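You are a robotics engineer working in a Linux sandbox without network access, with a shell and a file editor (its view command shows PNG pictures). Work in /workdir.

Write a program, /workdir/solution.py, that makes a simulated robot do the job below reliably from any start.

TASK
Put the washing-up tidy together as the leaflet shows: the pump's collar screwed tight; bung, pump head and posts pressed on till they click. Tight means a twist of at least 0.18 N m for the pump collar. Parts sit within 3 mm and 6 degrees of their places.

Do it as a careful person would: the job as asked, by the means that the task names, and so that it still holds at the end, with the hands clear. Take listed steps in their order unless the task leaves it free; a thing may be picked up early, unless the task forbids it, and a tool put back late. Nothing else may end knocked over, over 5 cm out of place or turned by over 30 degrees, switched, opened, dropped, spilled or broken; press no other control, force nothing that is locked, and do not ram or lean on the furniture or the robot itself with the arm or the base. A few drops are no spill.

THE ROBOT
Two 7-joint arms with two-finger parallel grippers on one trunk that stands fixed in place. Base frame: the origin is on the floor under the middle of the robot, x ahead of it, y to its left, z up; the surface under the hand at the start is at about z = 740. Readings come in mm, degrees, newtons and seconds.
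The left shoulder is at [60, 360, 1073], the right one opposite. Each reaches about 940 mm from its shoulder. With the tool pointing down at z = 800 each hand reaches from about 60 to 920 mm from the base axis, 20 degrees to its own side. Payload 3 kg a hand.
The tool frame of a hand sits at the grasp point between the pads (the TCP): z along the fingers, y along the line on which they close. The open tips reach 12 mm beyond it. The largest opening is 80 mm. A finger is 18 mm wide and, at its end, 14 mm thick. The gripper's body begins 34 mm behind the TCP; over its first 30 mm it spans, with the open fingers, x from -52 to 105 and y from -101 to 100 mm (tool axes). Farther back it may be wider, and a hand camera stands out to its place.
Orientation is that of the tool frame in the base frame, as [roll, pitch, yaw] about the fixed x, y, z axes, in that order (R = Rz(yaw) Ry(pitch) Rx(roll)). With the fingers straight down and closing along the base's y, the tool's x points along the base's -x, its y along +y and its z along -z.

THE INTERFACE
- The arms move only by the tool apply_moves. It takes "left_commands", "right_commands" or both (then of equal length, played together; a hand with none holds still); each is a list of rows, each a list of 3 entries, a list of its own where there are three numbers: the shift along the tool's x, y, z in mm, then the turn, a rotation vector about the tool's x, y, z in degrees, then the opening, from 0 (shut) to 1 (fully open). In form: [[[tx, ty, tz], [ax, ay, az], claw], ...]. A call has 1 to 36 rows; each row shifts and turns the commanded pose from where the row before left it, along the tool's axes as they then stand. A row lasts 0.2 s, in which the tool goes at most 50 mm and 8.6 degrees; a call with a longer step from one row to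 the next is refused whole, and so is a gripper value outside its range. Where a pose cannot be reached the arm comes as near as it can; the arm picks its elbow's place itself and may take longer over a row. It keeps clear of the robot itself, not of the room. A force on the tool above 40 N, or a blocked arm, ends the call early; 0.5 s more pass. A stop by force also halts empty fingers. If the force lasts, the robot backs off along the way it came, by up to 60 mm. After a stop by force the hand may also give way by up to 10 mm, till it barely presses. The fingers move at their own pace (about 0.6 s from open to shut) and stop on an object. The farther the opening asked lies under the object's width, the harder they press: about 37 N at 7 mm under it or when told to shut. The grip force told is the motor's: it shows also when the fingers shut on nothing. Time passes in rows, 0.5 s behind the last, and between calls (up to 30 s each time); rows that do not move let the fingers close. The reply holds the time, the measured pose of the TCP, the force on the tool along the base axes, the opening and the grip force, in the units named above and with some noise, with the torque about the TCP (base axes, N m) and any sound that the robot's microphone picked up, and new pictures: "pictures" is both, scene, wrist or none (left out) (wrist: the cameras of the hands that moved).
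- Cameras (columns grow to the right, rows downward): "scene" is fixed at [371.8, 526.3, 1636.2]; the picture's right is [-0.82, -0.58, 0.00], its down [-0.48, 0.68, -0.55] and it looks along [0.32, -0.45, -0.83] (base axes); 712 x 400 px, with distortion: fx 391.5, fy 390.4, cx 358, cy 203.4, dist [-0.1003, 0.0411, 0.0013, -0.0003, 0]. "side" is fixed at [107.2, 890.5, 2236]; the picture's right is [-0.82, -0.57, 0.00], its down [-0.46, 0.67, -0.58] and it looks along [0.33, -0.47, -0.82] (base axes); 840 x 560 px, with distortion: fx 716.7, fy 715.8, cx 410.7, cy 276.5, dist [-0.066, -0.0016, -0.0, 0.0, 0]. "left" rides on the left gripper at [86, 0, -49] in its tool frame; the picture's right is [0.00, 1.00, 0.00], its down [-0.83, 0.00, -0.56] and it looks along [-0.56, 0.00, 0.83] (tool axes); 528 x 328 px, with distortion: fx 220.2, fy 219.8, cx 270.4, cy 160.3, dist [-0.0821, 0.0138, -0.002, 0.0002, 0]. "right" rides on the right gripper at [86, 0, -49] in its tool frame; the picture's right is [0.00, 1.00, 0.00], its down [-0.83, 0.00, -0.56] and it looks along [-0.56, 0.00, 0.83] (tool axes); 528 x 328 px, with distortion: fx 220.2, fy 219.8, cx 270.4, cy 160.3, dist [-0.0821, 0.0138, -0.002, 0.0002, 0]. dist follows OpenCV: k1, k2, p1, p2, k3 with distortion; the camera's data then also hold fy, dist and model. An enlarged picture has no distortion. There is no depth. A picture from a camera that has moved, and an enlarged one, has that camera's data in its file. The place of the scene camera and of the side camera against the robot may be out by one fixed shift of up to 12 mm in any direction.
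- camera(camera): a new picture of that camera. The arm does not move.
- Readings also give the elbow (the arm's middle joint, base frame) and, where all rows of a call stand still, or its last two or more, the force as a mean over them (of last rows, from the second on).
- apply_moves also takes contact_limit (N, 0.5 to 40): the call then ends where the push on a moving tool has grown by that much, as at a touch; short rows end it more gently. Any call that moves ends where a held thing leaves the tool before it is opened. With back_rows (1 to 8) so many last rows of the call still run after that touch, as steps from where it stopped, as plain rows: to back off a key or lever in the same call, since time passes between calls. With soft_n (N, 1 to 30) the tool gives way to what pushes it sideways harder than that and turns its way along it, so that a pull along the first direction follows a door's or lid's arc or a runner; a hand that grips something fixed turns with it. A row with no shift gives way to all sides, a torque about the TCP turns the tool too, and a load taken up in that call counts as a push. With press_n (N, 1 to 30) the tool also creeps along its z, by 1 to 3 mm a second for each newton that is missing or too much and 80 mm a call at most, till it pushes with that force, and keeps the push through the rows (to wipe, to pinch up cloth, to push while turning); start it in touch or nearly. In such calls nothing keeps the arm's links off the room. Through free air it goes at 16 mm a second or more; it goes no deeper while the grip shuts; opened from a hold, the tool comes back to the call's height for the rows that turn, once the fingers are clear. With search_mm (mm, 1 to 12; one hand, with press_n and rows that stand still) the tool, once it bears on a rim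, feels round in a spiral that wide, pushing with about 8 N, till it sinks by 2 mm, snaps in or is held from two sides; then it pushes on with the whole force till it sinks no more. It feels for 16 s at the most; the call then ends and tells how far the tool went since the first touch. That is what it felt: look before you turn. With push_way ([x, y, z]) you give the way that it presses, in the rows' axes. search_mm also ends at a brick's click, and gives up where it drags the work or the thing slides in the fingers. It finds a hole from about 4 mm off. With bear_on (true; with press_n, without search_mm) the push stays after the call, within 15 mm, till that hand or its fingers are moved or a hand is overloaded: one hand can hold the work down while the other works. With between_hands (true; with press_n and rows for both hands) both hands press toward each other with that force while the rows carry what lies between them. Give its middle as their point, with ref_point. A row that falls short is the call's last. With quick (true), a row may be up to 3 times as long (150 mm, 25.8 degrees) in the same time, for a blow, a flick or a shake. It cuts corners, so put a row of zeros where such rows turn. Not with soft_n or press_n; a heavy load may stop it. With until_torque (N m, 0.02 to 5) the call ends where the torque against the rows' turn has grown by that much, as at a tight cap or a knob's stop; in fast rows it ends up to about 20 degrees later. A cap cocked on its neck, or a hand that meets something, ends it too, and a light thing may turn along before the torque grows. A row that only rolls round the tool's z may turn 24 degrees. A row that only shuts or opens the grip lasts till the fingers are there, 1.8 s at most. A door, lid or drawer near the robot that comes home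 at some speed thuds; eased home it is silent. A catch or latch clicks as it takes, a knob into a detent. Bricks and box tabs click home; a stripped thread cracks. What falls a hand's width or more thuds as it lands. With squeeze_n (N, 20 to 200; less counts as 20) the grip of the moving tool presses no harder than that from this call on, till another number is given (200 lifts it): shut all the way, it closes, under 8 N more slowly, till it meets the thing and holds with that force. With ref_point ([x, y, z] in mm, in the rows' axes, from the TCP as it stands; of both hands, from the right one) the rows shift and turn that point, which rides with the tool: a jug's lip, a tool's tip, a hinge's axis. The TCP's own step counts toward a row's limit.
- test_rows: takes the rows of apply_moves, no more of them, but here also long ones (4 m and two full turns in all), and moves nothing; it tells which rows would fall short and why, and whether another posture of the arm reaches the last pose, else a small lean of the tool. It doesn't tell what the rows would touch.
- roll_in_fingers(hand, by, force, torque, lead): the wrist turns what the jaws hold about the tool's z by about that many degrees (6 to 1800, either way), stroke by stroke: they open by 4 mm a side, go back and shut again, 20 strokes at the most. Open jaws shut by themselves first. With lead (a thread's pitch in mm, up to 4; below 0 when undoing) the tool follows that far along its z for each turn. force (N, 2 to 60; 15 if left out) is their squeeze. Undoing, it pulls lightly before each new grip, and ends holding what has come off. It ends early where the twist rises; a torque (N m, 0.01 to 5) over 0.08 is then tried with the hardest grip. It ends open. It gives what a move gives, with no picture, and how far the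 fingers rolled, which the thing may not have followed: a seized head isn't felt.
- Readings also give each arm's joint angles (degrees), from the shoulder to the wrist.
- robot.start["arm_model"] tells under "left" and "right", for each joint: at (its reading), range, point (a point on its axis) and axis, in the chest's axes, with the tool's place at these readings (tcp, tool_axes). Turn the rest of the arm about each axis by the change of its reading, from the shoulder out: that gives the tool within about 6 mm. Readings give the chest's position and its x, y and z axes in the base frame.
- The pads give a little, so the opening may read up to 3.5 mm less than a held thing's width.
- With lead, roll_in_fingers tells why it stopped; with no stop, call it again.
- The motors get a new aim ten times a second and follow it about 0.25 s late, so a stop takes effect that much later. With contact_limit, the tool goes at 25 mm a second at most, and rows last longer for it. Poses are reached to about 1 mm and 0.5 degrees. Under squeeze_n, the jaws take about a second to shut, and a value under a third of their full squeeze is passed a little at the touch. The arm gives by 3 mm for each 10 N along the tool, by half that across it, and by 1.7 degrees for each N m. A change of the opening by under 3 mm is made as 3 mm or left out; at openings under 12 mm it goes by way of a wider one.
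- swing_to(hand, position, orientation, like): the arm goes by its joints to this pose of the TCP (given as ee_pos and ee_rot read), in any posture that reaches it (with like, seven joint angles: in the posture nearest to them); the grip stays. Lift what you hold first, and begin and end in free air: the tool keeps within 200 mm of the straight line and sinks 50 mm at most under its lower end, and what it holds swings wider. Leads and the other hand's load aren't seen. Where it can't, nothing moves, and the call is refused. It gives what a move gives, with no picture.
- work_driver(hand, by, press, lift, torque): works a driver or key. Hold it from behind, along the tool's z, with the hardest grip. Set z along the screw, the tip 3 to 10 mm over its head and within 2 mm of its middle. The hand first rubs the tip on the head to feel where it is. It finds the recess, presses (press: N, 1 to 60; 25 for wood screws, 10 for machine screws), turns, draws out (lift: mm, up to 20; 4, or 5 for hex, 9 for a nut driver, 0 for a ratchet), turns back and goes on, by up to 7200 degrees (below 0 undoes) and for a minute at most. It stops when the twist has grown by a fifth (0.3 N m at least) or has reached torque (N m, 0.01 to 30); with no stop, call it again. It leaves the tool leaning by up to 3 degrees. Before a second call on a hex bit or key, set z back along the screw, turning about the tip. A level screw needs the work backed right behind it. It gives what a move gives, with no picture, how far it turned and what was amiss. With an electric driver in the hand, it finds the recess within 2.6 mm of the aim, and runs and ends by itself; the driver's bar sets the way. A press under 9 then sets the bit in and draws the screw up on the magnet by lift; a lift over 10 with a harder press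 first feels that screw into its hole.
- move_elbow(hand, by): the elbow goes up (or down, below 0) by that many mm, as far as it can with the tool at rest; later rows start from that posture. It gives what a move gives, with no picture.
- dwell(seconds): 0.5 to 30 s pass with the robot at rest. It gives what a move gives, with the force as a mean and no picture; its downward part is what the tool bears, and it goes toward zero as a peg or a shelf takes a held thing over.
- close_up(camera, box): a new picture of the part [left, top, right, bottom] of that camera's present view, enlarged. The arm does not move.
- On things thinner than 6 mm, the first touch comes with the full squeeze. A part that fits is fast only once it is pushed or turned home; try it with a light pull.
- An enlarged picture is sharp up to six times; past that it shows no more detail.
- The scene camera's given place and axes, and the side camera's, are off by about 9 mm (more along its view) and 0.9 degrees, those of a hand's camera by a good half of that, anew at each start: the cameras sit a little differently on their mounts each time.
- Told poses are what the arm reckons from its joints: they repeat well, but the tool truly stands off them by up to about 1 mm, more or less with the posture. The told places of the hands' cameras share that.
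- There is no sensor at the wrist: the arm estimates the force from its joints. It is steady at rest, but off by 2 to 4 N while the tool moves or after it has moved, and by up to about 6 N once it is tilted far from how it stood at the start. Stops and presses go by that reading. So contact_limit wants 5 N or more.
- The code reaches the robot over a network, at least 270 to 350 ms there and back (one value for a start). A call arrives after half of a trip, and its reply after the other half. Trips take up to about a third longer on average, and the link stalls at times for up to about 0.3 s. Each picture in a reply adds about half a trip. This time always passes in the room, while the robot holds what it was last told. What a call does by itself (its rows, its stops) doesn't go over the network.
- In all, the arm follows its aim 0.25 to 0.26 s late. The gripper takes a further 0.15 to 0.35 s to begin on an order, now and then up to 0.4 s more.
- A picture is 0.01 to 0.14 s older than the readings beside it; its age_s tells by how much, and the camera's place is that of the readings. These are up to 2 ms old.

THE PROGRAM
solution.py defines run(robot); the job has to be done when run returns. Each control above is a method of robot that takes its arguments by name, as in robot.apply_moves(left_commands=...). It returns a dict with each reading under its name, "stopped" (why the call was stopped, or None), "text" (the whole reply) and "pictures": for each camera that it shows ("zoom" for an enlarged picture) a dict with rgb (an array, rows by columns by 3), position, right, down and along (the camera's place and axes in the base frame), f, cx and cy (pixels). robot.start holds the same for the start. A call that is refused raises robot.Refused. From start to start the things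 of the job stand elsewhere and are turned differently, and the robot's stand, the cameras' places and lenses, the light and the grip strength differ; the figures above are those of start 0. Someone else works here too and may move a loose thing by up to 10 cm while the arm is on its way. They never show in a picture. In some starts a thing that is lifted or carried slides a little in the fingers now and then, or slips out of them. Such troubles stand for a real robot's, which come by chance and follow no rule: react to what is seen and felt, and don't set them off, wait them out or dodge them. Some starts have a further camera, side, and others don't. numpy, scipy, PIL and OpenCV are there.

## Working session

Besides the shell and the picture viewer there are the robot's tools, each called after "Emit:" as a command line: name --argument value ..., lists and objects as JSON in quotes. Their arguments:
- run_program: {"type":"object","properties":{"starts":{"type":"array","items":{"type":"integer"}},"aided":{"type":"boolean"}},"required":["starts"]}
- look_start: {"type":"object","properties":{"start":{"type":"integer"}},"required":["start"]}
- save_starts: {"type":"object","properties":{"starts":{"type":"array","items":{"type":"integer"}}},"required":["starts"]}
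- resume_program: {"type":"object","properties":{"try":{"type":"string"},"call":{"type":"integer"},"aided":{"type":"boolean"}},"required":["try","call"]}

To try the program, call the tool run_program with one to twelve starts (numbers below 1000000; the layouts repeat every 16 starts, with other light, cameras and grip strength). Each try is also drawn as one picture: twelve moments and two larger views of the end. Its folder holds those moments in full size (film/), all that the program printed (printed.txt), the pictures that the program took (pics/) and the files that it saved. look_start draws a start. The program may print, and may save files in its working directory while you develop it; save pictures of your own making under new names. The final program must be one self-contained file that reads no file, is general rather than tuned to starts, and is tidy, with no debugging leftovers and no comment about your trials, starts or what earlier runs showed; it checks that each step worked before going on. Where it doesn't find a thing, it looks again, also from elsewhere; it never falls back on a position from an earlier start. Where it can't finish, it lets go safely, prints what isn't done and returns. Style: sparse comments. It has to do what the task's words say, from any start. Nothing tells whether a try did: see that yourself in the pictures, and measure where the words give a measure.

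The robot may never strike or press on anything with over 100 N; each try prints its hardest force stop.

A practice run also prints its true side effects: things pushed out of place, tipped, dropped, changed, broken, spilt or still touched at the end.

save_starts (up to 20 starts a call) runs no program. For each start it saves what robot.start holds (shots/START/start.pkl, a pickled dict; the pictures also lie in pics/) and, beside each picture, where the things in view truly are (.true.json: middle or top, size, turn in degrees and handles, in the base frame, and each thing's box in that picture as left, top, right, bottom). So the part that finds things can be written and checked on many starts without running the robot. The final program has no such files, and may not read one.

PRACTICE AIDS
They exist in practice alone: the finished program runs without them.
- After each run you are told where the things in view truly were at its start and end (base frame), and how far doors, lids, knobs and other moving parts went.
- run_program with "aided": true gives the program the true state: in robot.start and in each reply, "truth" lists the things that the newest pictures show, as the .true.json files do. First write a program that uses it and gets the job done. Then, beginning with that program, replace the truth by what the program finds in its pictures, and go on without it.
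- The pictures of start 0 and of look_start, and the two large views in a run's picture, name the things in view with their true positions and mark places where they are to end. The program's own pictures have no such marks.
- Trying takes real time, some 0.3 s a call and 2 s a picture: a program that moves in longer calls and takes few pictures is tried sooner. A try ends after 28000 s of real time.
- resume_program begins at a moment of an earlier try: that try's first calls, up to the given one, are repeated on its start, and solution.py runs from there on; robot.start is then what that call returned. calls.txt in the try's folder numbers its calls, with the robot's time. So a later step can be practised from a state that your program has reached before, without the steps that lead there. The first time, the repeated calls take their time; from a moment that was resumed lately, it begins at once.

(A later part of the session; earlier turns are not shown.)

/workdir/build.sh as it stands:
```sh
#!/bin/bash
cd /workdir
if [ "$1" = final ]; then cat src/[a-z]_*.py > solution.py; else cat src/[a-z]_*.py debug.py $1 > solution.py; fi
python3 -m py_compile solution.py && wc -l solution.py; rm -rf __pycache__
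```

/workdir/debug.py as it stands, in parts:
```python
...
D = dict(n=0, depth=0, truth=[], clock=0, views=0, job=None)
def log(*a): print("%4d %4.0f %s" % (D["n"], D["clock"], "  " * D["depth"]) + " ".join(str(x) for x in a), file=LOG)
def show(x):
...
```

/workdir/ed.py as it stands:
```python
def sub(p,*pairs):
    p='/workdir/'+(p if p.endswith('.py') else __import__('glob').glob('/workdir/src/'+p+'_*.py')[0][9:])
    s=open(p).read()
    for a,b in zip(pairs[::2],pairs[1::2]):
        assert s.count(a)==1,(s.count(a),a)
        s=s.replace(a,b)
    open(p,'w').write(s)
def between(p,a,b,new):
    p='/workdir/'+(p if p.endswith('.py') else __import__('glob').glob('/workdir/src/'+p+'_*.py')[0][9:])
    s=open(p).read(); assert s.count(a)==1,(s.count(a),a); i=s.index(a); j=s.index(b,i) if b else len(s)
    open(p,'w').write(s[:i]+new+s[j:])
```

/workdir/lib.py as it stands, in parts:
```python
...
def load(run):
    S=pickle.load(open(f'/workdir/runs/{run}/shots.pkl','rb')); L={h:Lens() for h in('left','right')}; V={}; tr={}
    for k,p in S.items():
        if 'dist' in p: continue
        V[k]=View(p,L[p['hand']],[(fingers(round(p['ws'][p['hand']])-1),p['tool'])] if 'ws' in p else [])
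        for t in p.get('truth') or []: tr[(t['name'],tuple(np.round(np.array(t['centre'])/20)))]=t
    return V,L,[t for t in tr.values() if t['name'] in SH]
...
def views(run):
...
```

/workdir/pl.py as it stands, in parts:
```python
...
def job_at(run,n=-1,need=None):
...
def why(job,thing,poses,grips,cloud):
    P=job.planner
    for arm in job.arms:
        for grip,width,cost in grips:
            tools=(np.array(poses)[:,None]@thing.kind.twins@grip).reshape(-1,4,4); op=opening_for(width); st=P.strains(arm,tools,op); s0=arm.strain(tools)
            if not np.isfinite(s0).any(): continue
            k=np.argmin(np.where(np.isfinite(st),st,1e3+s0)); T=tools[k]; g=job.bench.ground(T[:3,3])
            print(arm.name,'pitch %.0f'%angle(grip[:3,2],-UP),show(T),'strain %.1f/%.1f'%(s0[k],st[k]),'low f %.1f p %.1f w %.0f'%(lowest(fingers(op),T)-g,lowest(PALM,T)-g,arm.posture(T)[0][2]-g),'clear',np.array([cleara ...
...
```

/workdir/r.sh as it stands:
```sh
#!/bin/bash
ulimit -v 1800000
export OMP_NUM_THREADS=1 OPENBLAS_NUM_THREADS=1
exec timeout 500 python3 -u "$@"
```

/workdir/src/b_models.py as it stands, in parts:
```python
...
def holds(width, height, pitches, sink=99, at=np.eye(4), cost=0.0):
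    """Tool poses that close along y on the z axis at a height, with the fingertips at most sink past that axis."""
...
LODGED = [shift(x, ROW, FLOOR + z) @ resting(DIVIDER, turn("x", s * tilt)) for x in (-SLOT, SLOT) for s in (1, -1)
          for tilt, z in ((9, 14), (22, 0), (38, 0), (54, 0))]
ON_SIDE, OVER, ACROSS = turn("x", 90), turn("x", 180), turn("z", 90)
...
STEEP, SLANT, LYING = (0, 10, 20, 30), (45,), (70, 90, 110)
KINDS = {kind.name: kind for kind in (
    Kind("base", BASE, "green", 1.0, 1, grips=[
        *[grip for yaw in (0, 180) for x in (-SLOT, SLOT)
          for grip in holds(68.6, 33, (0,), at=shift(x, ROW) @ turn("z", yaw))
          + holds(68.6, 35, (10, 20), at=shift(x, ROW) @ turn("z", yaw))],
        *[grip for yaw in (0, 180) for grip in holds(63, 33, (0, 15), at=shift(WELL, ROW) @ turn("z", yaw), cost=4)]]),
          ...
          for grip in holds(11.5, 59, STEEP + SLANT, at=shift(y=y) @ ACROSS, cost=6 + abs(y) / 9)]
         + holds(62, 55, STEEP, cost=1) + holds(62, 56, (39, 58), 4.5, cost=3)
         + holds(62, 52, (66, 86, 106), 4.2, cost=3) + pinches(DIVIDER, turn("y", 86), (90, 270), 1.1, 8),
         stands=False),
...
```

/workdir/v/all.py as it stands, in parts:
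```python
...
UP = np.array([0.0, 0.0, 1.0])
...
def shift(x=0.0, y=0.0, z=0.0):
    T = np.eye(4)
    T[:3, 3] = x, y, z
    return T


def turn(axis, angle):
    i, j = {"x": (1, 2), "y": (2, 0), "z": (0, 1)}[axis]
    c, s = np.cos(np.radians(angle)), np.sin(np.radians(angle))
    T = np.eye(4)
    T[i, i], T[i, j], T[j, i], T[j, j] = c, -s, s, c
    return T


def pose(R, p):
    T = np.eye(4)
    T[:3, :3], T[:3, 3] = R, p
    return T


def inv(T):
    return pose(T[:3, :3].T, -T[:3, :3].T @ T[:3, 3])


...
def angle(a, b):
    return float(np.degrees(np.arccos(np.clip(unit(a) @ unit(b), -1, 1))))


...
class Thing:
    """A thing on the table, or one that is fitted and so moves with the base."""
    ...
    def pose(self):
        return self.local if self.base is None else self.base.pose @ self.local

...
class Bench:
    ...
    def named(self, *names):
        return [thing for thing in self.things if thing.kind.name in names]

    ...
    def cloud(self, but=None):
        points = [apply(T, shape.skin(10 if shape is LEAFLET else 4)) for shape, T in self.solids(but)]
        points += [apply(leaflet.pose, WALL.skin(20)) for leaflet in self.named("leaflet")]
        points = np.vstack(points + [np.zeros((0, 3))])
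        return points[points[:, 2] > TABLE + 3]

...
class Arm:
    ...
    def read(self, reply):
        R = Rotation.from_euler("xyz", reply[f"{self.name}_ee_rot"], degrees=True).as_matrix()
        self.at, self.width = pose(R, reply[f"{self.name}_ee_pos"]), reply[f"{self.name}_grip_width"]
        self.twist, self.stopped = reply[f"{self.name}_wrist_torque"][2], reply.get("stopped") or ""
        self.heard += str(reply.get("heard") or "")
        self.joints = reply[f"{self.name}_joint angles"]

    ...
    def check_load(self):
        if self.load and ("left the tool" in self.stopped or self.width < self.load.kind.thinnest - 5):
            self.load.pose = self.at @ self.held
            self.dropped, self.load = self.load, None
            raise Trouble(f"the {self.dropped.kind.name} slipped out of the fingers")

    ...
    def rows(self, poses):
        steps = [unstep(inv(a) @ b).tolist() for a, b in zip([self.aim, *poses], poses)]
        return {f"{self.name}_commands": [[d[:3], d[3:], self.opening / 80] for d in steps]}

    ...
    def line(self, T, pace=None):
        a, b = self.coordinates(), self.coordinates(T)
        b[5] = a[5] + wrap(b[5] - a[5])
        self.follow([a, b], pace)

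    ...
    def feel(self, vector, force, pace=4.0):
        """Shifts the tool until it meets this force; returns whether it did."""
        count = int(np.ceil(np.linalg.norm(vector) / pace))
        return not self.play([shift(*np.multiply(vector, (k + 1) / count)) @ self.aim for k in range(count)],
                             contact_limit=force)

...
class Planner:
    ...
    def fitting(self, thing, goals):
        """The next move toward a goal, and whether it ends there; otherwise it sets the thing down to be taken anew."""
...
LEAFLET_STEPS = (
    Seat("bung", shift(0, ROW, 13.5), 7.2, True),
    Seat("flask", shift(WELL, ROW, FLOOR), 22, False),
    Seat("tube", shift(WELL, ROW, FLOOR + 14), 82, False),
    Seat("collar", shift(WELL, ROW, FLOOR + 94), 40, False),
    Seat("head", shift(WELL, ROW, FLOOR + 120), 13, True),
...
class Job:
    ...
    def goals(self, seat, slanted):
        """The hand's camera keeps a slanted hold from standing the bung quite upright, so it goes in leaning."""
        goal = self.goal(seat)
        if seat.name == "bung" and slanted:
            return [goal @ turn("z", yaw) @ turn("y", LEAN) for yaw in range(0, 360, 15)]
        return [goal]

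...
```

View /workdir/v/a.png

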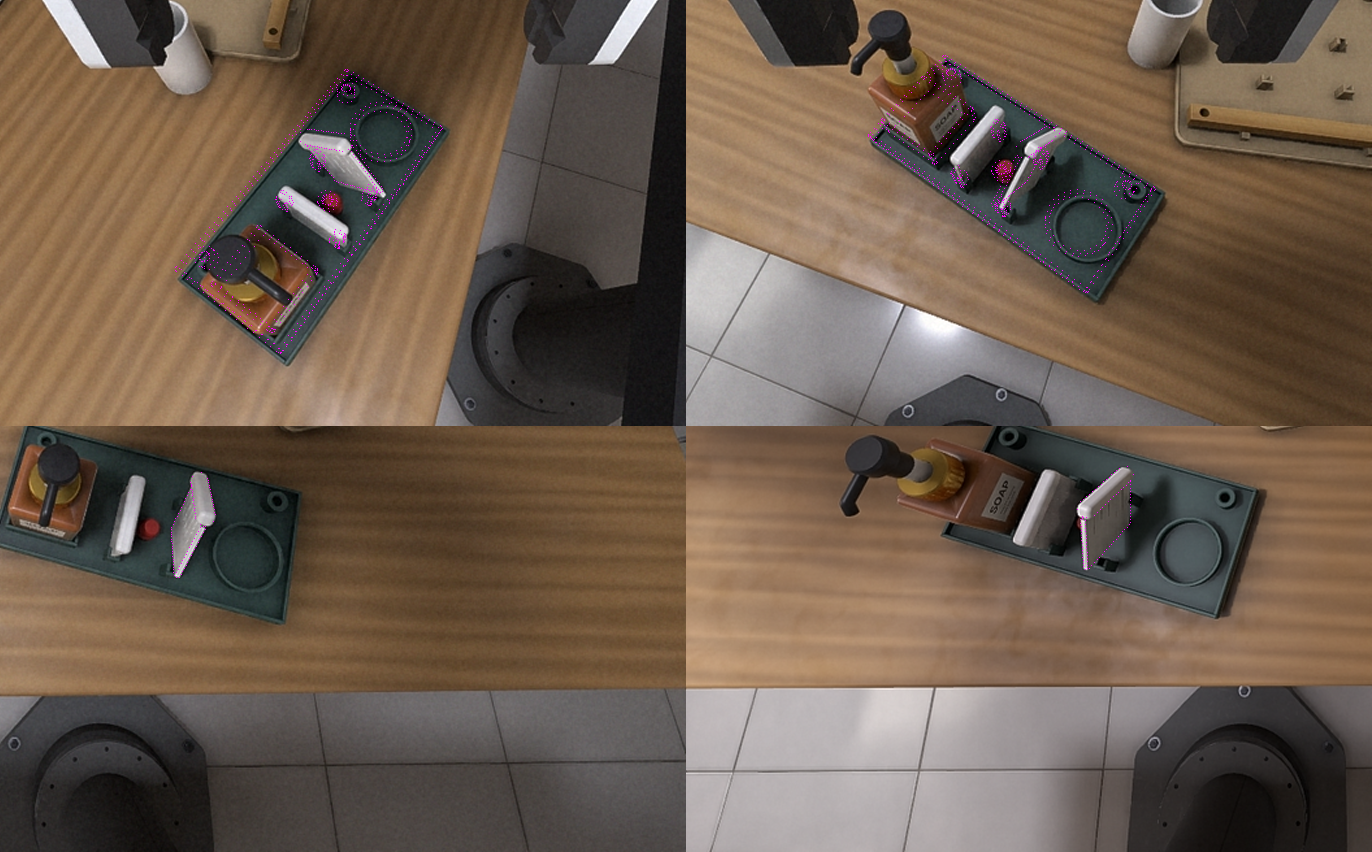

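```bash
cd /workdir && cat drop2.py; sed -n 1,30p pl.py; cat > t17.py <<'E'
from lib import *
import types
V,L=views('047_start203')
st=pickle.load(open(sorted(glob.glob('shots/*/start.pkl'))[0],'rb'))
job=Job(types.SimpleNamespace(start=st,Refused=Exception))
b=job.bench; b.sides=np.array([[1,0,-1100.],[-1,0,380],[0,1,-700],[0,-1,-700]])
for vn in (70,73):
    b.things=[Thing(KINDS[n],T) for n,T in V[vn].d['things']]
    job.base=b.named('base')[0]
    ds=[t for t in b.named('divider') if np.linalg.norm(t.middle-job.base.middle)>150]
    for th in ds:
        seat=LEAFLET_STEPS[5 if len(ds)==2 else 6]
        t0=time.time(); m,direct=job.planner.fitting(th,job.goals(seat,False))
        print(vn,m and (round(m.cost,1),m.arm.name,m.width,angle(m.take[:3,2],-UP)),direct,round(time.time()-t0,1))
for k,T in enumerate(LODGED[8:]):
    th.pose=job.base.pose@T
    t0=time.time(); m,direct=job.planner.fitting(th,job.goals(seat,False))
    print(k,m and (round(m.cost,1),m.arm.name,m.width,angle(m.take[:3,2],-UP)),direct,round(time.time()-t0,1))
E
./r.sh t17.py
```

```text
DROPS = set(range(11))
_insert, _bring = Job.insert, Job.bring
def insert(self, arm, seat):
    k = [i for i, s in enumerate(LEAFLET_STEPS) if s is seat][0]
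    D["drop"] = k in DROPS; DROPS.discard(k)
    try: return _insert(self, arm, seat)
    finally: D["drop"] = False
def bring(self, arm, goals, rise):
    goal = _bring(self, arm, goals, rise)
    if D.get("drop"):
        D["drop"] = False
        arm.opening = min(80, arm.width + 16); rows = arm.rows([arm.aim] * 4)
        arm.read(self.robot.apply_moves(**rows, pictures="none"))
        log("DROPPED", arm.load.kind.name, show(arm.at))
        arm.stopped = "left the tool"; arm.check_load()
    return goal
Job.insert, Job.bring = insert, bring
from lib import *
import types,sys
exec(open('debug.py').read().split('def show')[1].join(['def show','']).split('def err')[0])
def job_at(run,n=-1,need=None):
    f=open(glob.glob(f'/workdir/runs/{run}*')[0]+'/views.pkl','rb'); ds=[]
    while True:
        try: d=pickle.load(f); d.pop('jpg'); ds.append(d)
        except EOFError: break
    d=ds[n if n<0 else n-1]
    if need: d=[d for d in ds if any(k==need for k,T in d['things'])][-1]
    job=Job(types.SimpleNamespace(start=pickle.load(open('shots/0/start.pkl','rb'))))
    job.bench.things=[Thing(KINDS[k],T) for k,T in d['things']]; job.bench.sides=np.array([[-1,0,340],[1,0,-1100],[0,1,-600],[0,-1,-520.]]); job.base=job.bench.named('base')[0]
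    return job
def why(job,thing,poses,grips,cloud):
    P=job.planner
    for arm in job.arms:
        for grip,width,cost in grips:
            tools=(np.array(poses)[:,None]@thing.kind.twins@grip).reshape(-1,4,4); op=opening_for(width); st=P.strains(arm,tools,op); s0=arm.strain(tools)
            if not np.isfinite(s0).any(): continue
            k=np.argmin(np.where(np.isfinite(st),st,1e3+s0)); T=tools[k]; g=job.bench.ground(T[:3,3])
            print(arm.name,'pitch %.0f'%angle(grip[:3,2],-UP),show(T),'strain %.1f/%.1f'%(s0[k],st[k]),'low f %.1f p %.1f w %.0f'%(lowest(fingers(op),T)-g,lowest(PALM,T)-g,arm.posture(T)[0][2]-g),'clear',np.array([clearance(*b,cloud) for b in arm.bodies(T,op)]),'crowd %.1f'%P.crowding(arm,T,op,cloud))
if __name__=='__main__':
    for run in sys.argv[1:]:
        job=job_at(run,need='bung'); b=job.bench.named('bung')[0]; print(run,show(b))
        why(job,b,[b.pose],b.kind.grips,job.bench.cloud())
70 (np.float64(7.2), 'right', 62, 20.00501212469526) True 0.9
70 None True 2.3
73 (np.float64(26.5), 'right', 11.5, 29.99519815018841) True 2.9
0 (np.float64(1.3), 'right', 62, 8.999999999999984) True 0.3
1 (np.float64(3.3), 'right', 62, 21.999999999999996) True 0.4
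2 None True 2.1
3 None True 2.2
4 (np.float64(1.2), 'right', 62, 8.999999999999984) True 0.4
5 (np.float64(3.1), 'right', 62, 21.999999999999996) True 0.5
6 None True 4.2
7 None True 3.4
```

```bash
cd /workdir && cat > t17.py <<'E'
from pl import *
job=job_at('047_start203',73); b=job.bench
th=[t for t in b.named('divider') if np.linalg.norm(t.middle-job.base.middle)>150][0]
seat=LEAFLET_STEPS[6]
extra=holds(62,62,(0,20),cost=5)+holds(62,66,(0,20),cost=5)
for k in (10,11,14,15):
    th.pose=job.base.pose@LODGED[k]; print('==',k)
    why(job,th,[th.pose],extra+holds(11.5,59,(0,10,20,30,45,60,75),at=ACROSS),b.cloud())
    job.arms=job.arms[-1:]
print('put'); why(job,th,job.goals(seat,False),holds(11.5,59,(0,10,20,30,45,60),at=ACROSS),b.cloud(th))
E
./r.sh t17.py | grep -v ^left | cut -c1-150
```

```text
== 10
right pitch 0 <452.7 45.8 821.0 t38.0 y-105.0> strain 5.9/5.9 low f 26.0 p 33.5 w 267 clear [ 6.9 30.  30. ] crowd inf
right pitch 20 <452.7 45.8 821.0 t42.2 y62.4> strain 5.0/5.0 low f 24.1 p 26.0 w 267 clear [ 6.9  -7.42 30.  ] crowd inf
right pitch 20 <452.7 45.8 821.0 t42.2 y-117.6> strain 3.8/3.8 low f 24.1 p 26.0 w 267 clear [ 6.9  20.45 30.  ] crowd inf
right pitch 0 <450.3 46.4 824.2 t38.0 y-105.0> strain 5.8/5.8 low f 29.1 p 36.6 w 270 clear [ 6.94 30.   30.  ] crowd 1.0
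right pitch 20 <450.3 46.4 824.2 t42.2 y62.4> strain 5.0/5.0 low f 27.2 p 29.2 w 270 clear [ 6.9  -4.91 30.  ] crowd inf
right pitch 20 <450.3 46.4 824.2 t42.2 y-117.6> strain 3.8/3.8 low f 27.2 p 29.2 w 270 clear [ 6.9  23.96 30.  ] crowd inf
right pitch 0 <454.5 45.3 818.6 t38.0 y-15.0> strain 5.7/5.7 low f 50.2 p 66.1 w 265 clear [ 8.    9.12 30.  ] crowd 3.9
right pitch 30 <454.5 45.3 818.6 t8.0 y165.0> strain 2.4/2.4 low f 52.2 p 96.3 w 268 clear [ 8.   -1.81 30.  ] crowd inf
right pitch 60 <454.5 45.3 818.6 t22.0 y165.0> strain 1.2/1.2 low f 50.8 p 84.7 w 283 clear [ 8.   -7.31 30.  ] crowd inf
right pitch 10 <454.5 45.3 818.6 t28.0 y-15.0> strain 2.4/2.4 low f 50.4 p 77.8 w 267 clear [ 8.    4.33 30.  ] crowd 5.2
right pitch 75 <454.5 45.3 818.6 t37.0 y-15.0> strain 3.7/3.7 low f 50.2 p 34.6 w 275 clear [ 8.  -7.3 30. ] crowd inf
right pitch 20 <454.5 45.3 818.6 t18.0 y165.0> strain 5.2/5.2 low f 51.1 p 75.1 w 266 clear [ 8.    0.72 30.  ] crowd inf
right pitch 45 <454.5 45.3 818.6 t7.0 y-15.0> strain 0.3/0.3 low f 52.3 p 98.3 w 278 clear [ 8.   -5.54 30.  ] crowd inf
right pitch 45 <454.5 45.3 818.6 t7.0 y165.0> strain 0.7/0.7 low f 52.3 p 98.3 w 278 clear [ 8.   -5.54 30.  ] crowd inf
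right pitch 20 <454.5 45.3 818.6 t18.0 y-15.0> strain 0.8/0.8 low f 51.1 p 89.2 w 266 clear [ 8.    0.72 30.  ] crowd inf
right pitch 75 <454.5 45.3 818.6 t37.0 y165.0> strain 2.9/2.9 low f 50.2 p 67.3 w 275 clear [ 8.  -7.3 30. ] crowd inf
right pitch 10 <454.5 45.3 818.6 t48.0 y-15.0> strain 9.5/9.5 low f 50.5 p 54.4 w 256 clear [ 8.   14.46 30.  ] crowd 3.0
right pitch 60 <454.5 45.3 818.6 t22.0 y-15.0> strain 1.6/1.6 low f 50.8 p 66.5 w 283 clear [ 8.   -7.31 30.  ] crowd inf
right pitch 30 <454.5 45.3 818.6 t8.0 y-15.0> strain 0.3/0.3 low f 52.2 p 97.8 w 268 clear [ 8.   -1.81 30.  ] crowd inf
== 11
right pitch 0 <447.0 47.3 814.6 t54.0 y75.0> strain 11.8/11.8 low f 11.9 p 0.4 w 244 clear [ 2.84 30.   30.  ] crowd inf
right pitch 20 <447.0 47.3 814.6 t56.5 y58.6> strain 8.1/8.1 low f 10.5 p -5.2 w 237 clear [ 1.74 -4.01 30.  ] crowd inf
right pitch 20 <447.0 47.3 814.6 t56.5 y-121.4> strain 7.9/7.9 low f 10.5 p -5.2 w 237 clear [ 1.74 18.35 30.  ] crowd inf
right pitch 0 <443.8 48.1 817.0 t54.0 y75.0> strain 11.7/11.7 low f 14.3 p 2.7 w 246 clear [ 6.53 30.   30.  ] crowd inf
right pitch 20 <443.8 48.1 817.0 t56.5 y58.6> strain 8.0/8.0 low f 12.8 p -2.9 w 240 clear [ 4.27 -0.93 30.  ] crowd inf
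right pitch 20 <443.8 48.1 817.0 t56.5 y-121.4> strain 7.9/7.9 low f 12.8 p -2.9 w 240 clear [ 4.27 22.11 30.  ] crowd inf
right pitch 0 <449.3 46.7 812.8 t54.0 y-15.0> strain 11.8/11.8 low f 45.1 p 41.6 w 242 clear [ 8.   17.74 30.  ] crowd 2.5
right pitch 60 <449.3 46.7 812.8 t6.0 y165.0> strain 0.7/0.7 low f 46.6 p 92.9 w 271 clear [ 8.   -7.54 30.  ] crowd inf
right pitch 10 <449.3 46.7 812.8 t44.0 y-15.0> strain 8.0/8.0 low f 44.5 p 53.2 w 255 clear [ 8.   15.37 30.  ] crowd 3.2
right pitch 75 <449.3 46.7 812.8 t21.0 y-15.0> strain 1.4/1.4 low f 45.0 p 62.9 w 277 clear [ 8.   -8.15 30.  ] crowd inf
right pitch 45 <449.3 46.7 812.8 t9.0 y-15.0> strain 0.3/0.3 low f 46.2 p 91.5 w 262 clear [ 8.   -3.79 30.  ] crowd inf
right pitch 45 <449.3 46.7 812.8 t9.0 y165.0> strain 2.7/2.7 low f 46.2 p 88.4 w 262 clear [ 8.   -3.79 30.  ] crowd inf
right pitch 20 <449.3 46.7 812.8 t34.0 y-15.0> strain 4.4/4.4 low f 44.4 p 65.0 w 261 clear [ 8.    9.99 30.  ] crowd 3.6
right pitch 75 <449.3 46.7 812.8 t21.0 y165.0> strain 1.1/1.1 low f 45.0 p 80.1 w 277 clear [ 8.   -8.15 30.  ] crowd inf
right pitch 10 <449.3 46.7 812.8 t64.0 y-15.0> strain 13.3/13.3 low f 46.1 p 30.6 w 222 clear [ 8.  20.6 30. ] crowd 1.1
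right pitch 60 <449.3 46.7 812.8 t6.0 y-15.0> strain 0.2/0.2 low f 46.6 p 92.9 w 271 clear [ 8.   -7.54 30.  ] crowd inf
right pitch 30 <449.3 46.7 812.8 t24.0 y-15.0> strain 1.5/1.5 low f 44.8 p 76.7 w 262 clear [ 8.    3.56 30.  ] crowd 5.8
== 14
right pitch 0 <489.1 36.0 821.0 t38.0 y-105.0> strain 3.0/3.0 low f 26.0 p 33.5 w 277 clear [ 6.9 30.  30. ] crowd inf
right pitch 20 <489.1 36.0 821.0 t42.2 y-117.6> strain 3.8/3.8 low f 24.1 p 26.0 w 266 clear [ 6.9 30.  30. ] crowd inf
right pitch 20 <489.1 36.0 821.0 t42.2 y-92.4> strain 3.7/3.7 low f 24.1 p 26.0 w 278 clear [ 6.9  20.77 30.  ] crowd inf
right pitch 0 <491.5 35.4 824.2 t38.0 y-105.0> strain 3.0/3.0 low f 29.1 p 36.6 w 280 clear [ 6.94 30.   30.  ] crowd 1.0
right pitch 20 <491.5 35.4 824.2 t42.2 y-117.6> strain 3.8/3.8 low f 27.2 p 29.2 w 268 clear [ 6.9 30.  30. ] crowd inf
right pitch 20 <491.5 35.4 824.2 t42.2 y-92.4> strain 3.7/3.7 low f 27.2 p 29.2 w 281 clear [ 6.9 24.  30. ] crowd inf
right pitch 0 <487.3 36.5 818.6 t38.0 y165.0> strain 3.0/3.0 low f 50.2 p 66.1 w 274 clear [ 8.    8.68 30.  ] crowd 2.4
right pitch 30 <487.3 36.5 818.6 t8.0 y-15.0> strain 0.4/0.4 low f 52.2 p 96.3 w 279 clear [ 8.   -1.84 30.  ] crowd inf
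right pitch 60 <487.3 36.5 818.6 t22.0 y-15.0> strain 1.2/1.2 low f 50.8 p 84.7 w 265 clear [ 8.   -7.54 30.  ] crowd inf
right pitch 10 <487.3 36.5 818.6 t28.0 y165.0> strain 1.7/1.7 low f 50.4 p 77.8 w 282 clear [ 8.    4.19 30.  ] crowd 5.3
right pitch 20 <487.3 36.5 818.6 t18.0 y-15.0> strain 1.2/1.2 low f 51.1 p 75.1 w 283 clear [ 8.    0.65 30.  ] crowd inf
right pitch 45 <487.3 36.5 818.6 t7.0 y165.0> strain 1.8/1.8 low f 52.3 p 98.3 w 267 clear [ 8.   -5.74 30.  ] crowd inf
right pitch 45 <487.3 36.5 818.6 t7.0 y-15.0> strain 0.2/0.2 low f 52.3 p 98.3 w 267 clear [ 8.   -5.74 30.  ] crowd inf
right pitch 20 <487.3 36.5 818.6 t18.0 y165.0> strain 0.9/0.9 low f 51.1 p 89.2 w 283 clear [ 8.    0.65 30.  ] crowd inf
right pitch 75 <487.3 36.5 818.6 t37.0 y-15.0> strain 5.5/5.5 low f 50.2 p 67.3 w 263 clear [ 8.   -7.54 30.  ] crowd inf
right pitch 10 <487.3 36.5 818.6 t28.0 y-15.0> strain 2.3/2.3 low f 50.4 p 53.6 w 282 clear [ 8.    4.19 30.  ] crowd 5.3
right pitch 60 <487.3 36.5 818.6 t22.0 y165.0> strain 6.0/6.0 low f 50.8 p 66.5 w 265 clear [ 8.   -7.54 30.  ] crowd inf
right pitch 30 <487.3 36.5 818.6 t8.0 y165.0> strain 0.6/0.6 low f 52.2 p 97.8 w 279 clear [ 8.   -1.84 30.  ] crowd inf
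== 15
right pitch 0 <494.8 34.5 814.6 t54.0 y-105.0> strain 6.0/6.0 low f 11.9 p 0.4 w 245 clear [ 2.84  7.51 30.  ] crowd inf
right pitch 20 <494.8 34.5 814.6 t56.5 y-121.4> strain 6.8/6.8 low f 10.5 p -5.2 w 236 clear [ 1.74  6.19 30.  ] crowd inf
right pitch 20 <494.8 34.5 814.6 t56.5 y-88.6> strain 8.9/8.9 low f 10.5 p -5.2 w 244 clear [ 1.74 18.87 30.  ] crowd inf
right pitch 0 <497.9 33.7 817.0 t54.0 y-105.0> strain 6.0/6.0 low f 14.3 p 2.7 w 247 clear [ 6.53  7.51 30.  ] crowd inf
right pitch 20 <497.9 33.7 817.0 t56.5 y-121.4> strain 6.8/6.8 low f 12.8 p -2.9 w 238 clear [ 4.27  6.19 30.  ] crowd inf
right pitch 20 <497.9 33.7 817.0 t56.5 y-88.6> strain 9.2/9.2 low f 12.8 p -2.9 w 246 clear [ 4.27 22.63 30.  ] crowd inf
right pitch 0 <492.5 35.1 812.8 t54.0 y165.0> strain 6.0/6.0 low f 45.1 p 41.6 w 243 clear [ 8.   17.78 30.  ] crowd 0.0
right pitch 30 <492.5 35.1 812.8 t24.0 y-15.0> strain 1.8/1.8 low f 44.8 p 56.4 w 278 clear [ 8.    3.57 30.  ] crowd 5.8
right pitch 60 <492.5 35.1 812.8 t6.0 y-15.0> strain 0.1/0.1 low f 46.6 p 92.9 w 262 clear [ 8.   -7.85 30.  ] crowd inf
right pitch 10 <492.5 35.1 812.8 t44.0 y165.0> strain 4.0/4.0 low f 44.5 p 53.2 w 261 clear [ 8.   15.42 30.  ] crowd 0.2
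right pitch 75 <492.5 35.1 812.8 t21.0 y165.0> strain 5.7/5.7 low f 45.0 p 62.9 w 259 clear [ 8.   -8.15 30.  ] crowd inf
right pitch 20 <492.5 35.1 812.8 t34.0 y-15.0> strain 3.2/3.2 low f 44.4 p 35.1 w 273 clear [ 8.    9.62 30.  ] crowd 2.0
right pitch 45 <492.5 35.1 812.8 t9.0 y165.0> strain 0.6/0.6 low f 46.2 p 91.5 w 274 clear [ 8.   -4.66 30.  ] crowd inf
right pitch 45 <492.5 35.1 812.8 t9.0 y-15.0> strain 0.4/0.4 low f 46.2 p 88.4 w 274 clear [ 8.   -4.66 30.  ] crowd inf
right pitch 20 <492.5 35.1 812.8 t34.0 y165.0> strain 2.4/2.4 low f 44.4 p 65.0 w 273 clear [ 8.    9.62 30.  ] crowd 2.0
right pitch 75 <492.5 35.1 812.8 t21.0 y-15.0> strain 1.1/1.1 low f 45.0 p 80.1 w 259 clear [ 8.   -8.15 30.  ] crowd inf
right pitch 10 <492.5 35.1 812.8 t44.0 y-15.0> strain 4.9/4.9 low f 44.5 p 14.5 w 261 clear [ 8.   15.42 30.  ] crowd 1.3
right pitch 60 <492.5 35.1 812.8 t6.0 y165.0> strain 1.6/1.6 low f 46.6 p 92.9 w 262 clear [ 8.   -7.85 30.  ] crowd inf
right pitch 30 <492.5 35.1 812.8 t24.0 y165.0> strain 1.3/1.3 low f 44.8 p 76.7 w 278 clear [ 8.    3.57 30.  ] crowd 5.8
put
right pitch 0 <470.9 40.9 812.0 t0.0 y-15.0> strain 0.0/0.0 low f 46.7 p 94.5 w 266 clear [12.07 -8.15 30.  ] crowd inf
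right pitch 30 <470.9 40.9 812.0 t30.0 y165.0> strain 1.9/1.9 low f 43.7 p 68.9 w 274 clear [ 7.94 -6.67 30.  ] crowd inf
right pitch 60 <470.9 40.9 812.0 t60.0 y165.0> strain 7.5/7.5 low f 44.8 p 34.1 w 229 clear [ 3.35 -0.33 30.  ] crowd inf
right pitch 10 <470.9 40.9 812.0 t10.0 y-15.0> strain 0.5/0.5 low f 45.3 p 85.5 w 273 clear [11.58 -8.15 30.  ] crowd inf
right pitch 20 <470.9 40.9 812.0 t20.0 y165.0> strain 1.0/1.0 low f 44.3 p 80.3 w 277 clear [ 9.82 -7.52 30.  ] crowd inf
right pitch 45 <470.9 40.9 812.0 t45.0 y-15.0> strain 5.1/5.1 low f 43.7 p 11.6 w 259 clear [ 6.36 -1.66 30.  ] crowd inf
right pitch 45 <470.9 40.9 812.0 t45.0 y165.0> strain 4.2/4.2 low f 43.7 p 51.2 w 259 clear [ 6.36 -1.66 30.  ] crowd inf
right pitch 20 <470.9 40.9 812.0 t20.0 y-15.0> strain 1.4/1.4 low f 44.3 p 64.2 w 277 clear [ 9.82 -7.52 30.  ] crowd inf
right pitch 10 <470.9 40.9 812.0 t10.0 y-15.0> strain 0.4/0.4 low f 45.3 p 90.2 w 260 clear [11.64 -8.15 30.  ] crowd inf
right pitch 60 <470.9 40.9 812.0 t60.0 y-15.0> strain 8.4/inf low f 44.8 p -16.2 w 229 clear [ 3.35 -0.33 30.  ] crowd inf
right pitch 30 <470.9 40.9 812.0 t30.0 y-15.0> strain 2.6/2.6 low f 43.7 p 42.7 w 274 clear [ 7.94 -6.67 30.  ] crowd inf
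```

```bash
cd /workdir && cat > e5.py <<'E'
from ed import *
sub('b', '''         + holds(62, 55, STEEP, cost=1) + holds(62, 56, (39, 58), 4.5, cost=3)
''', '''         + holds(62, 55, STEEP, cost=1) + holds(62, 56, (39, 58), 4.5, cost=3) + holds(62, 66, (0, 20), cost=12)
''')
E
python3 e5.py && cat > drop3.py <<'E'

DROPS = {5: (-7, 14), 6: (9, -24)}
_insert, _bring = Job.insert, Job.bring
def insert(self, arm, seat):
    k = [i for i, s in enumerate(LEAFLET_STEPS) if s is seat][0]
    D["drop"] = DROPS.pop(k, None)
    try: return _insert(self, arm, seat)
    finally: D["drop"] = None
def bring(self, arm, goals, rise):
    goal = _bring(self, arm, goals, rise)
    if D.get("drop"):
        dy, tilt = D["drop"]; D["drop"] = None
        arm.line(goal @ shift(0, dy, 66) @ turn("x", tilt) @ shift(z=-32) @ inv(arm.held), 10)
        arm.feel([0, 0, -14], 7, 1.5)
        arm.opening = min(80, arm.width + 16); rows = arm.rows([arm.aim] * 4)
        arm.read(self.robot.apply_moves(**rows, pictures="none"))
        log("DROPPED", arm.load.kind.name, show(arm.at))
        arm.stopped = "left the tool"; arm.check_load()
    return goal
Job.insert, Job.bring = insert, bring
E
./build.sh drop3.py
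```

```text
2297 solution.py
```

Emit:
run_program --starts '[203,204,206]' --aided true

```text
start 203: the program ran to its end; ended at 1191 s after 579 calls; force stops 0; side effects: none; picture: runs/048_start203/film.png
truly, at the start (base frame, mm): tidy base middle [685.0, 154.0, 758.0], turned 147.0 degrees; square soap flask middle [887.0, 204.0, 788.0], turned -151.0 degrees; pump tube middle [825.0, 400.0, 809.0], turned -90.0 degrees; sponge divider middle [694.0, -163.0, 777.0], turned -79.0 degrees; sponge divider middle [709.0, -241.0, 777.0], turned -79.0 degrees; brush holder middle [676.0, -50.0, 779.0], turned 161.0 degrees; bamboo bar middle [621.0, -217.0, 758.0], turned -79.0 degrees; pump collar middle [707.0, 509.0, 754.0], turned -113.0 degrees; pump head middle [697.0, 445.0, 759.0], turned -90.0 degrees; drain bung middle [801.0, 446.0, 754.0], turned -90.0 degrees; rail post middle [815.0, -210.0, 827.0], turned -79.0 degrees; rail post middle [826.0, -264.0, 827.0], turned -79.0 degrees; rail insert middle [716.0, -199.0, 749.0], turned -79.0 degrees; tidy leaflet middle [1015.0, -75.0, 873.0], turned -90.0 degrees; pump insert middle [750.0, 450.0, 785.0], turned -90.0 degrees
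truly, at the end (base frame, mm): tidy base middle [491.0, 61.0, 758.0], turned -105.0 degrees; square soap flask middle [502.0, 149.0, 801.0], turned 74.0 degrees; pump tube middle [502.0, 149.0, 827.0], turned 128.0 degrees; sponge divider middle [485.0, 88.0, 785.0], turned -105.0 degrees; sponge divider middle [473.0, 40.0, 785.0], turned -105.0 degrees; brush holder middle [456.0, -20.0, 792.0], turned 139.0 degrees; bamboo bar middle [532.0, 51.0, 908.0], turned -105.0 degrees; pump collar middle [502.0, 149.0, 847.0], turned 47.0 degrees; pump head middle [489.0, 153.0, 887.0], turned -104.0 degrees; drain bung middle [479.0, 64.0, 767.0], turned -30.0 degrees; rail post middle [559.0, 152.0, 836.0], turned 64.0 degrees; rail post middle [504.0, -51.0, 836.0], turned -15.0 degrees; pump insert middle [750.0, 450.0, 785.0], turned -90.0 degrees
Trying again: the divider slipped out of the fingers
Trying again: the divider slipped out of the fingers
The tidy is assembled.

start 204: the program ran to its end; ended at 1204 s after 608 calls; force stops 0; side effects: none; picture: runs/048_start204/film.png
truly, at the start (base frame, mm): tidy base middle [679.0, 161.0, 758.0], turned 97.0 degrees; square soap flask middle [527.0, 308.0, 788.0], turned -23.0 degrees; pump tube middle [780.0, 448.0, 809.0], turned -93.0 degrees; sponge divider middle [665.0, -122.0, 777.0], turned -95.0 degrees; sponge divider middle [658.0, -202.0, 777.0], turned -95.0 degrees; brush holder middle [818.0, 61.0, 779.0], turned 2.0 degrees; bamboo bar middle [580.0, -156.0, 758.0], turned -95.0 degrees; pump collar middle [695.0, 557.0, 754.0], turned 14.0 degrees; pump head middle [651.0, 452.0, 759.0], turned -91.0 degrees; drain bung middle [717.0, 480.0, 754.0], turned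 -60.0 degrees; rail post middle [769.0, -201.0, 827.0], turned -95.0 degrees; rail post middle [764.0, -255.0, 827.0], turned -95.0 degrees; rail insert middle [676.0, -163.0, 749.0], turned -95.0 degrees; pump insert middle [708.0, 502.0, 785.0], turned -93.0 degrees; tidy leaflet middle [968.0, 0.0, 873.0], turned -91.0 degrees
truly, at the end (base frame, mm): tidy base middle [550.0, 100.0, 758.0], turned 180.0 degrees; square soap flask middle [638.0, 111.0, 801.0], turned 89.0 degrees; pump tube middle [638.0, 111.0, 827.0], turned -179.0 degrees; sponge divider middle [576.0, 111.0, 785.0], turned 0.0 degrees; sponge divider middle [525.0, 113.0, 785.0], turned 0.0 degrees; brush holder middle [463.0, 112.0, 792.0], turned -111.0 degrees; bamboo bar middle [551.0, 58.0, 908.0], turned 180.0 degrees; pump collar middle [638.0, 111.0, 847.0], turned -21.0 degrees; pump head middle [638.0, 124.0, 887.0], turned -180.0 degrees; drain bung middle [550.0, 112.0, 767.0], turned 30.0 degrees; rail post middle [445.0, 58.0, 836.0], turned -76.0 degrees; rail post middle [655.0, 57.0, 836.0], turned -59.0 degrees; pump insert middle [708.0, 502.0, 785.0], turned -93.0 degrees
Trying again: the collar is not tight
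Trying again: the divider slipped out of the fingers
Trying again: the divider slipped out of the fingers
The tidy is assembled.

start 206: the program ran to its end; ended at 1096 s after 557 calls; force stops 0; side effects: none; picture: runs/048_start206/film.png
truly, at the start (base frame, mm): tidy base middle [623.0, -3.0, 758.0], turned 0.0 degrees; square soap flask middle [526.0, 179.0, 788.0], turned 1.0 degrees; pump tube middle [734.0, 320.0, 809.0], turned -79.0 degrees; sponge divider middle [609.0, -301.0, 777.0], turned -78.0 degrees; sponge divider middle [625.0, -379.0, 777.0], turned -78.0 degrees; brush holder middle [671.0, -229.0, 784.0], turned -96.0 degrees; bamboo bar middle [536.0, -356.0, 758.0], turned -78.0 degrees; pump collar middle [611.0, 409.0, 754.0], turned -79.0 degrees; pump head middle [673.0, 411.0, 759.0], turned -88.0 degrees; drain bung middle [648.0, 338.0, 753.0], turned -17.0 degrees; rail post middle [730.0, -347.0, 827.0], turned -78.0 degrees; rail post middle [742.0, -401.0, 827.0], turned -78.0 degrees; rail insert middle [631.0, -337.0, 749.0], turned -78.0 degrees; pump insert middle [652.0, 356.0, 785.0], turned -79.0 degrees; tidy leaflet middle [915.0, -175.0, 873.0], turned -90.0 degrees
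truly, at the end (base frame, mm): tidy base middle [529.0, -20.0, 758.0], turned 0.0 degrees; square soap flask middle [442.0, -31.0, 801.0], turned -91.0 degrees; pump tube middle [442.0, -31.0, 827.0], turned -88.0 degrees; sponge divider middle [505.0, -32.0, 785.0], turned 0.0 degrees; sponge divider middle [554.0, -32.0, 785.0], turned 180.0 degrees; brush holder middle [618.0, -32.0, 792.0], turned -89.0 degrees; bamboo bar middle [529.0, 22.0, 908.0], turned 180.0 degrees; pump collar middle [442.0, -31.0, 847.0], turned 171.0 degrees; pump head middle [442.0, -44.0, 887.0], turned 1.0 degrees; drain bung middle [529.0, -32.0, 767.0], turned -128.0 degrees; rail post middle [635.0, 22.0, 836.0], turned -1.0 degrees; rail post middle [425.0, 23.0, 836.0], turned -1.0 degrees; pump insert middle [652.0, 356.0, 785.0], turned -79.0 degrees; rail insert middle [631.0, -337.0, 749.0], turned -78.0 degrees
Trying again: the divider slipped out of the fingers
Trying again: the divider slipped out of the fingers
The tidy is assembled.
```

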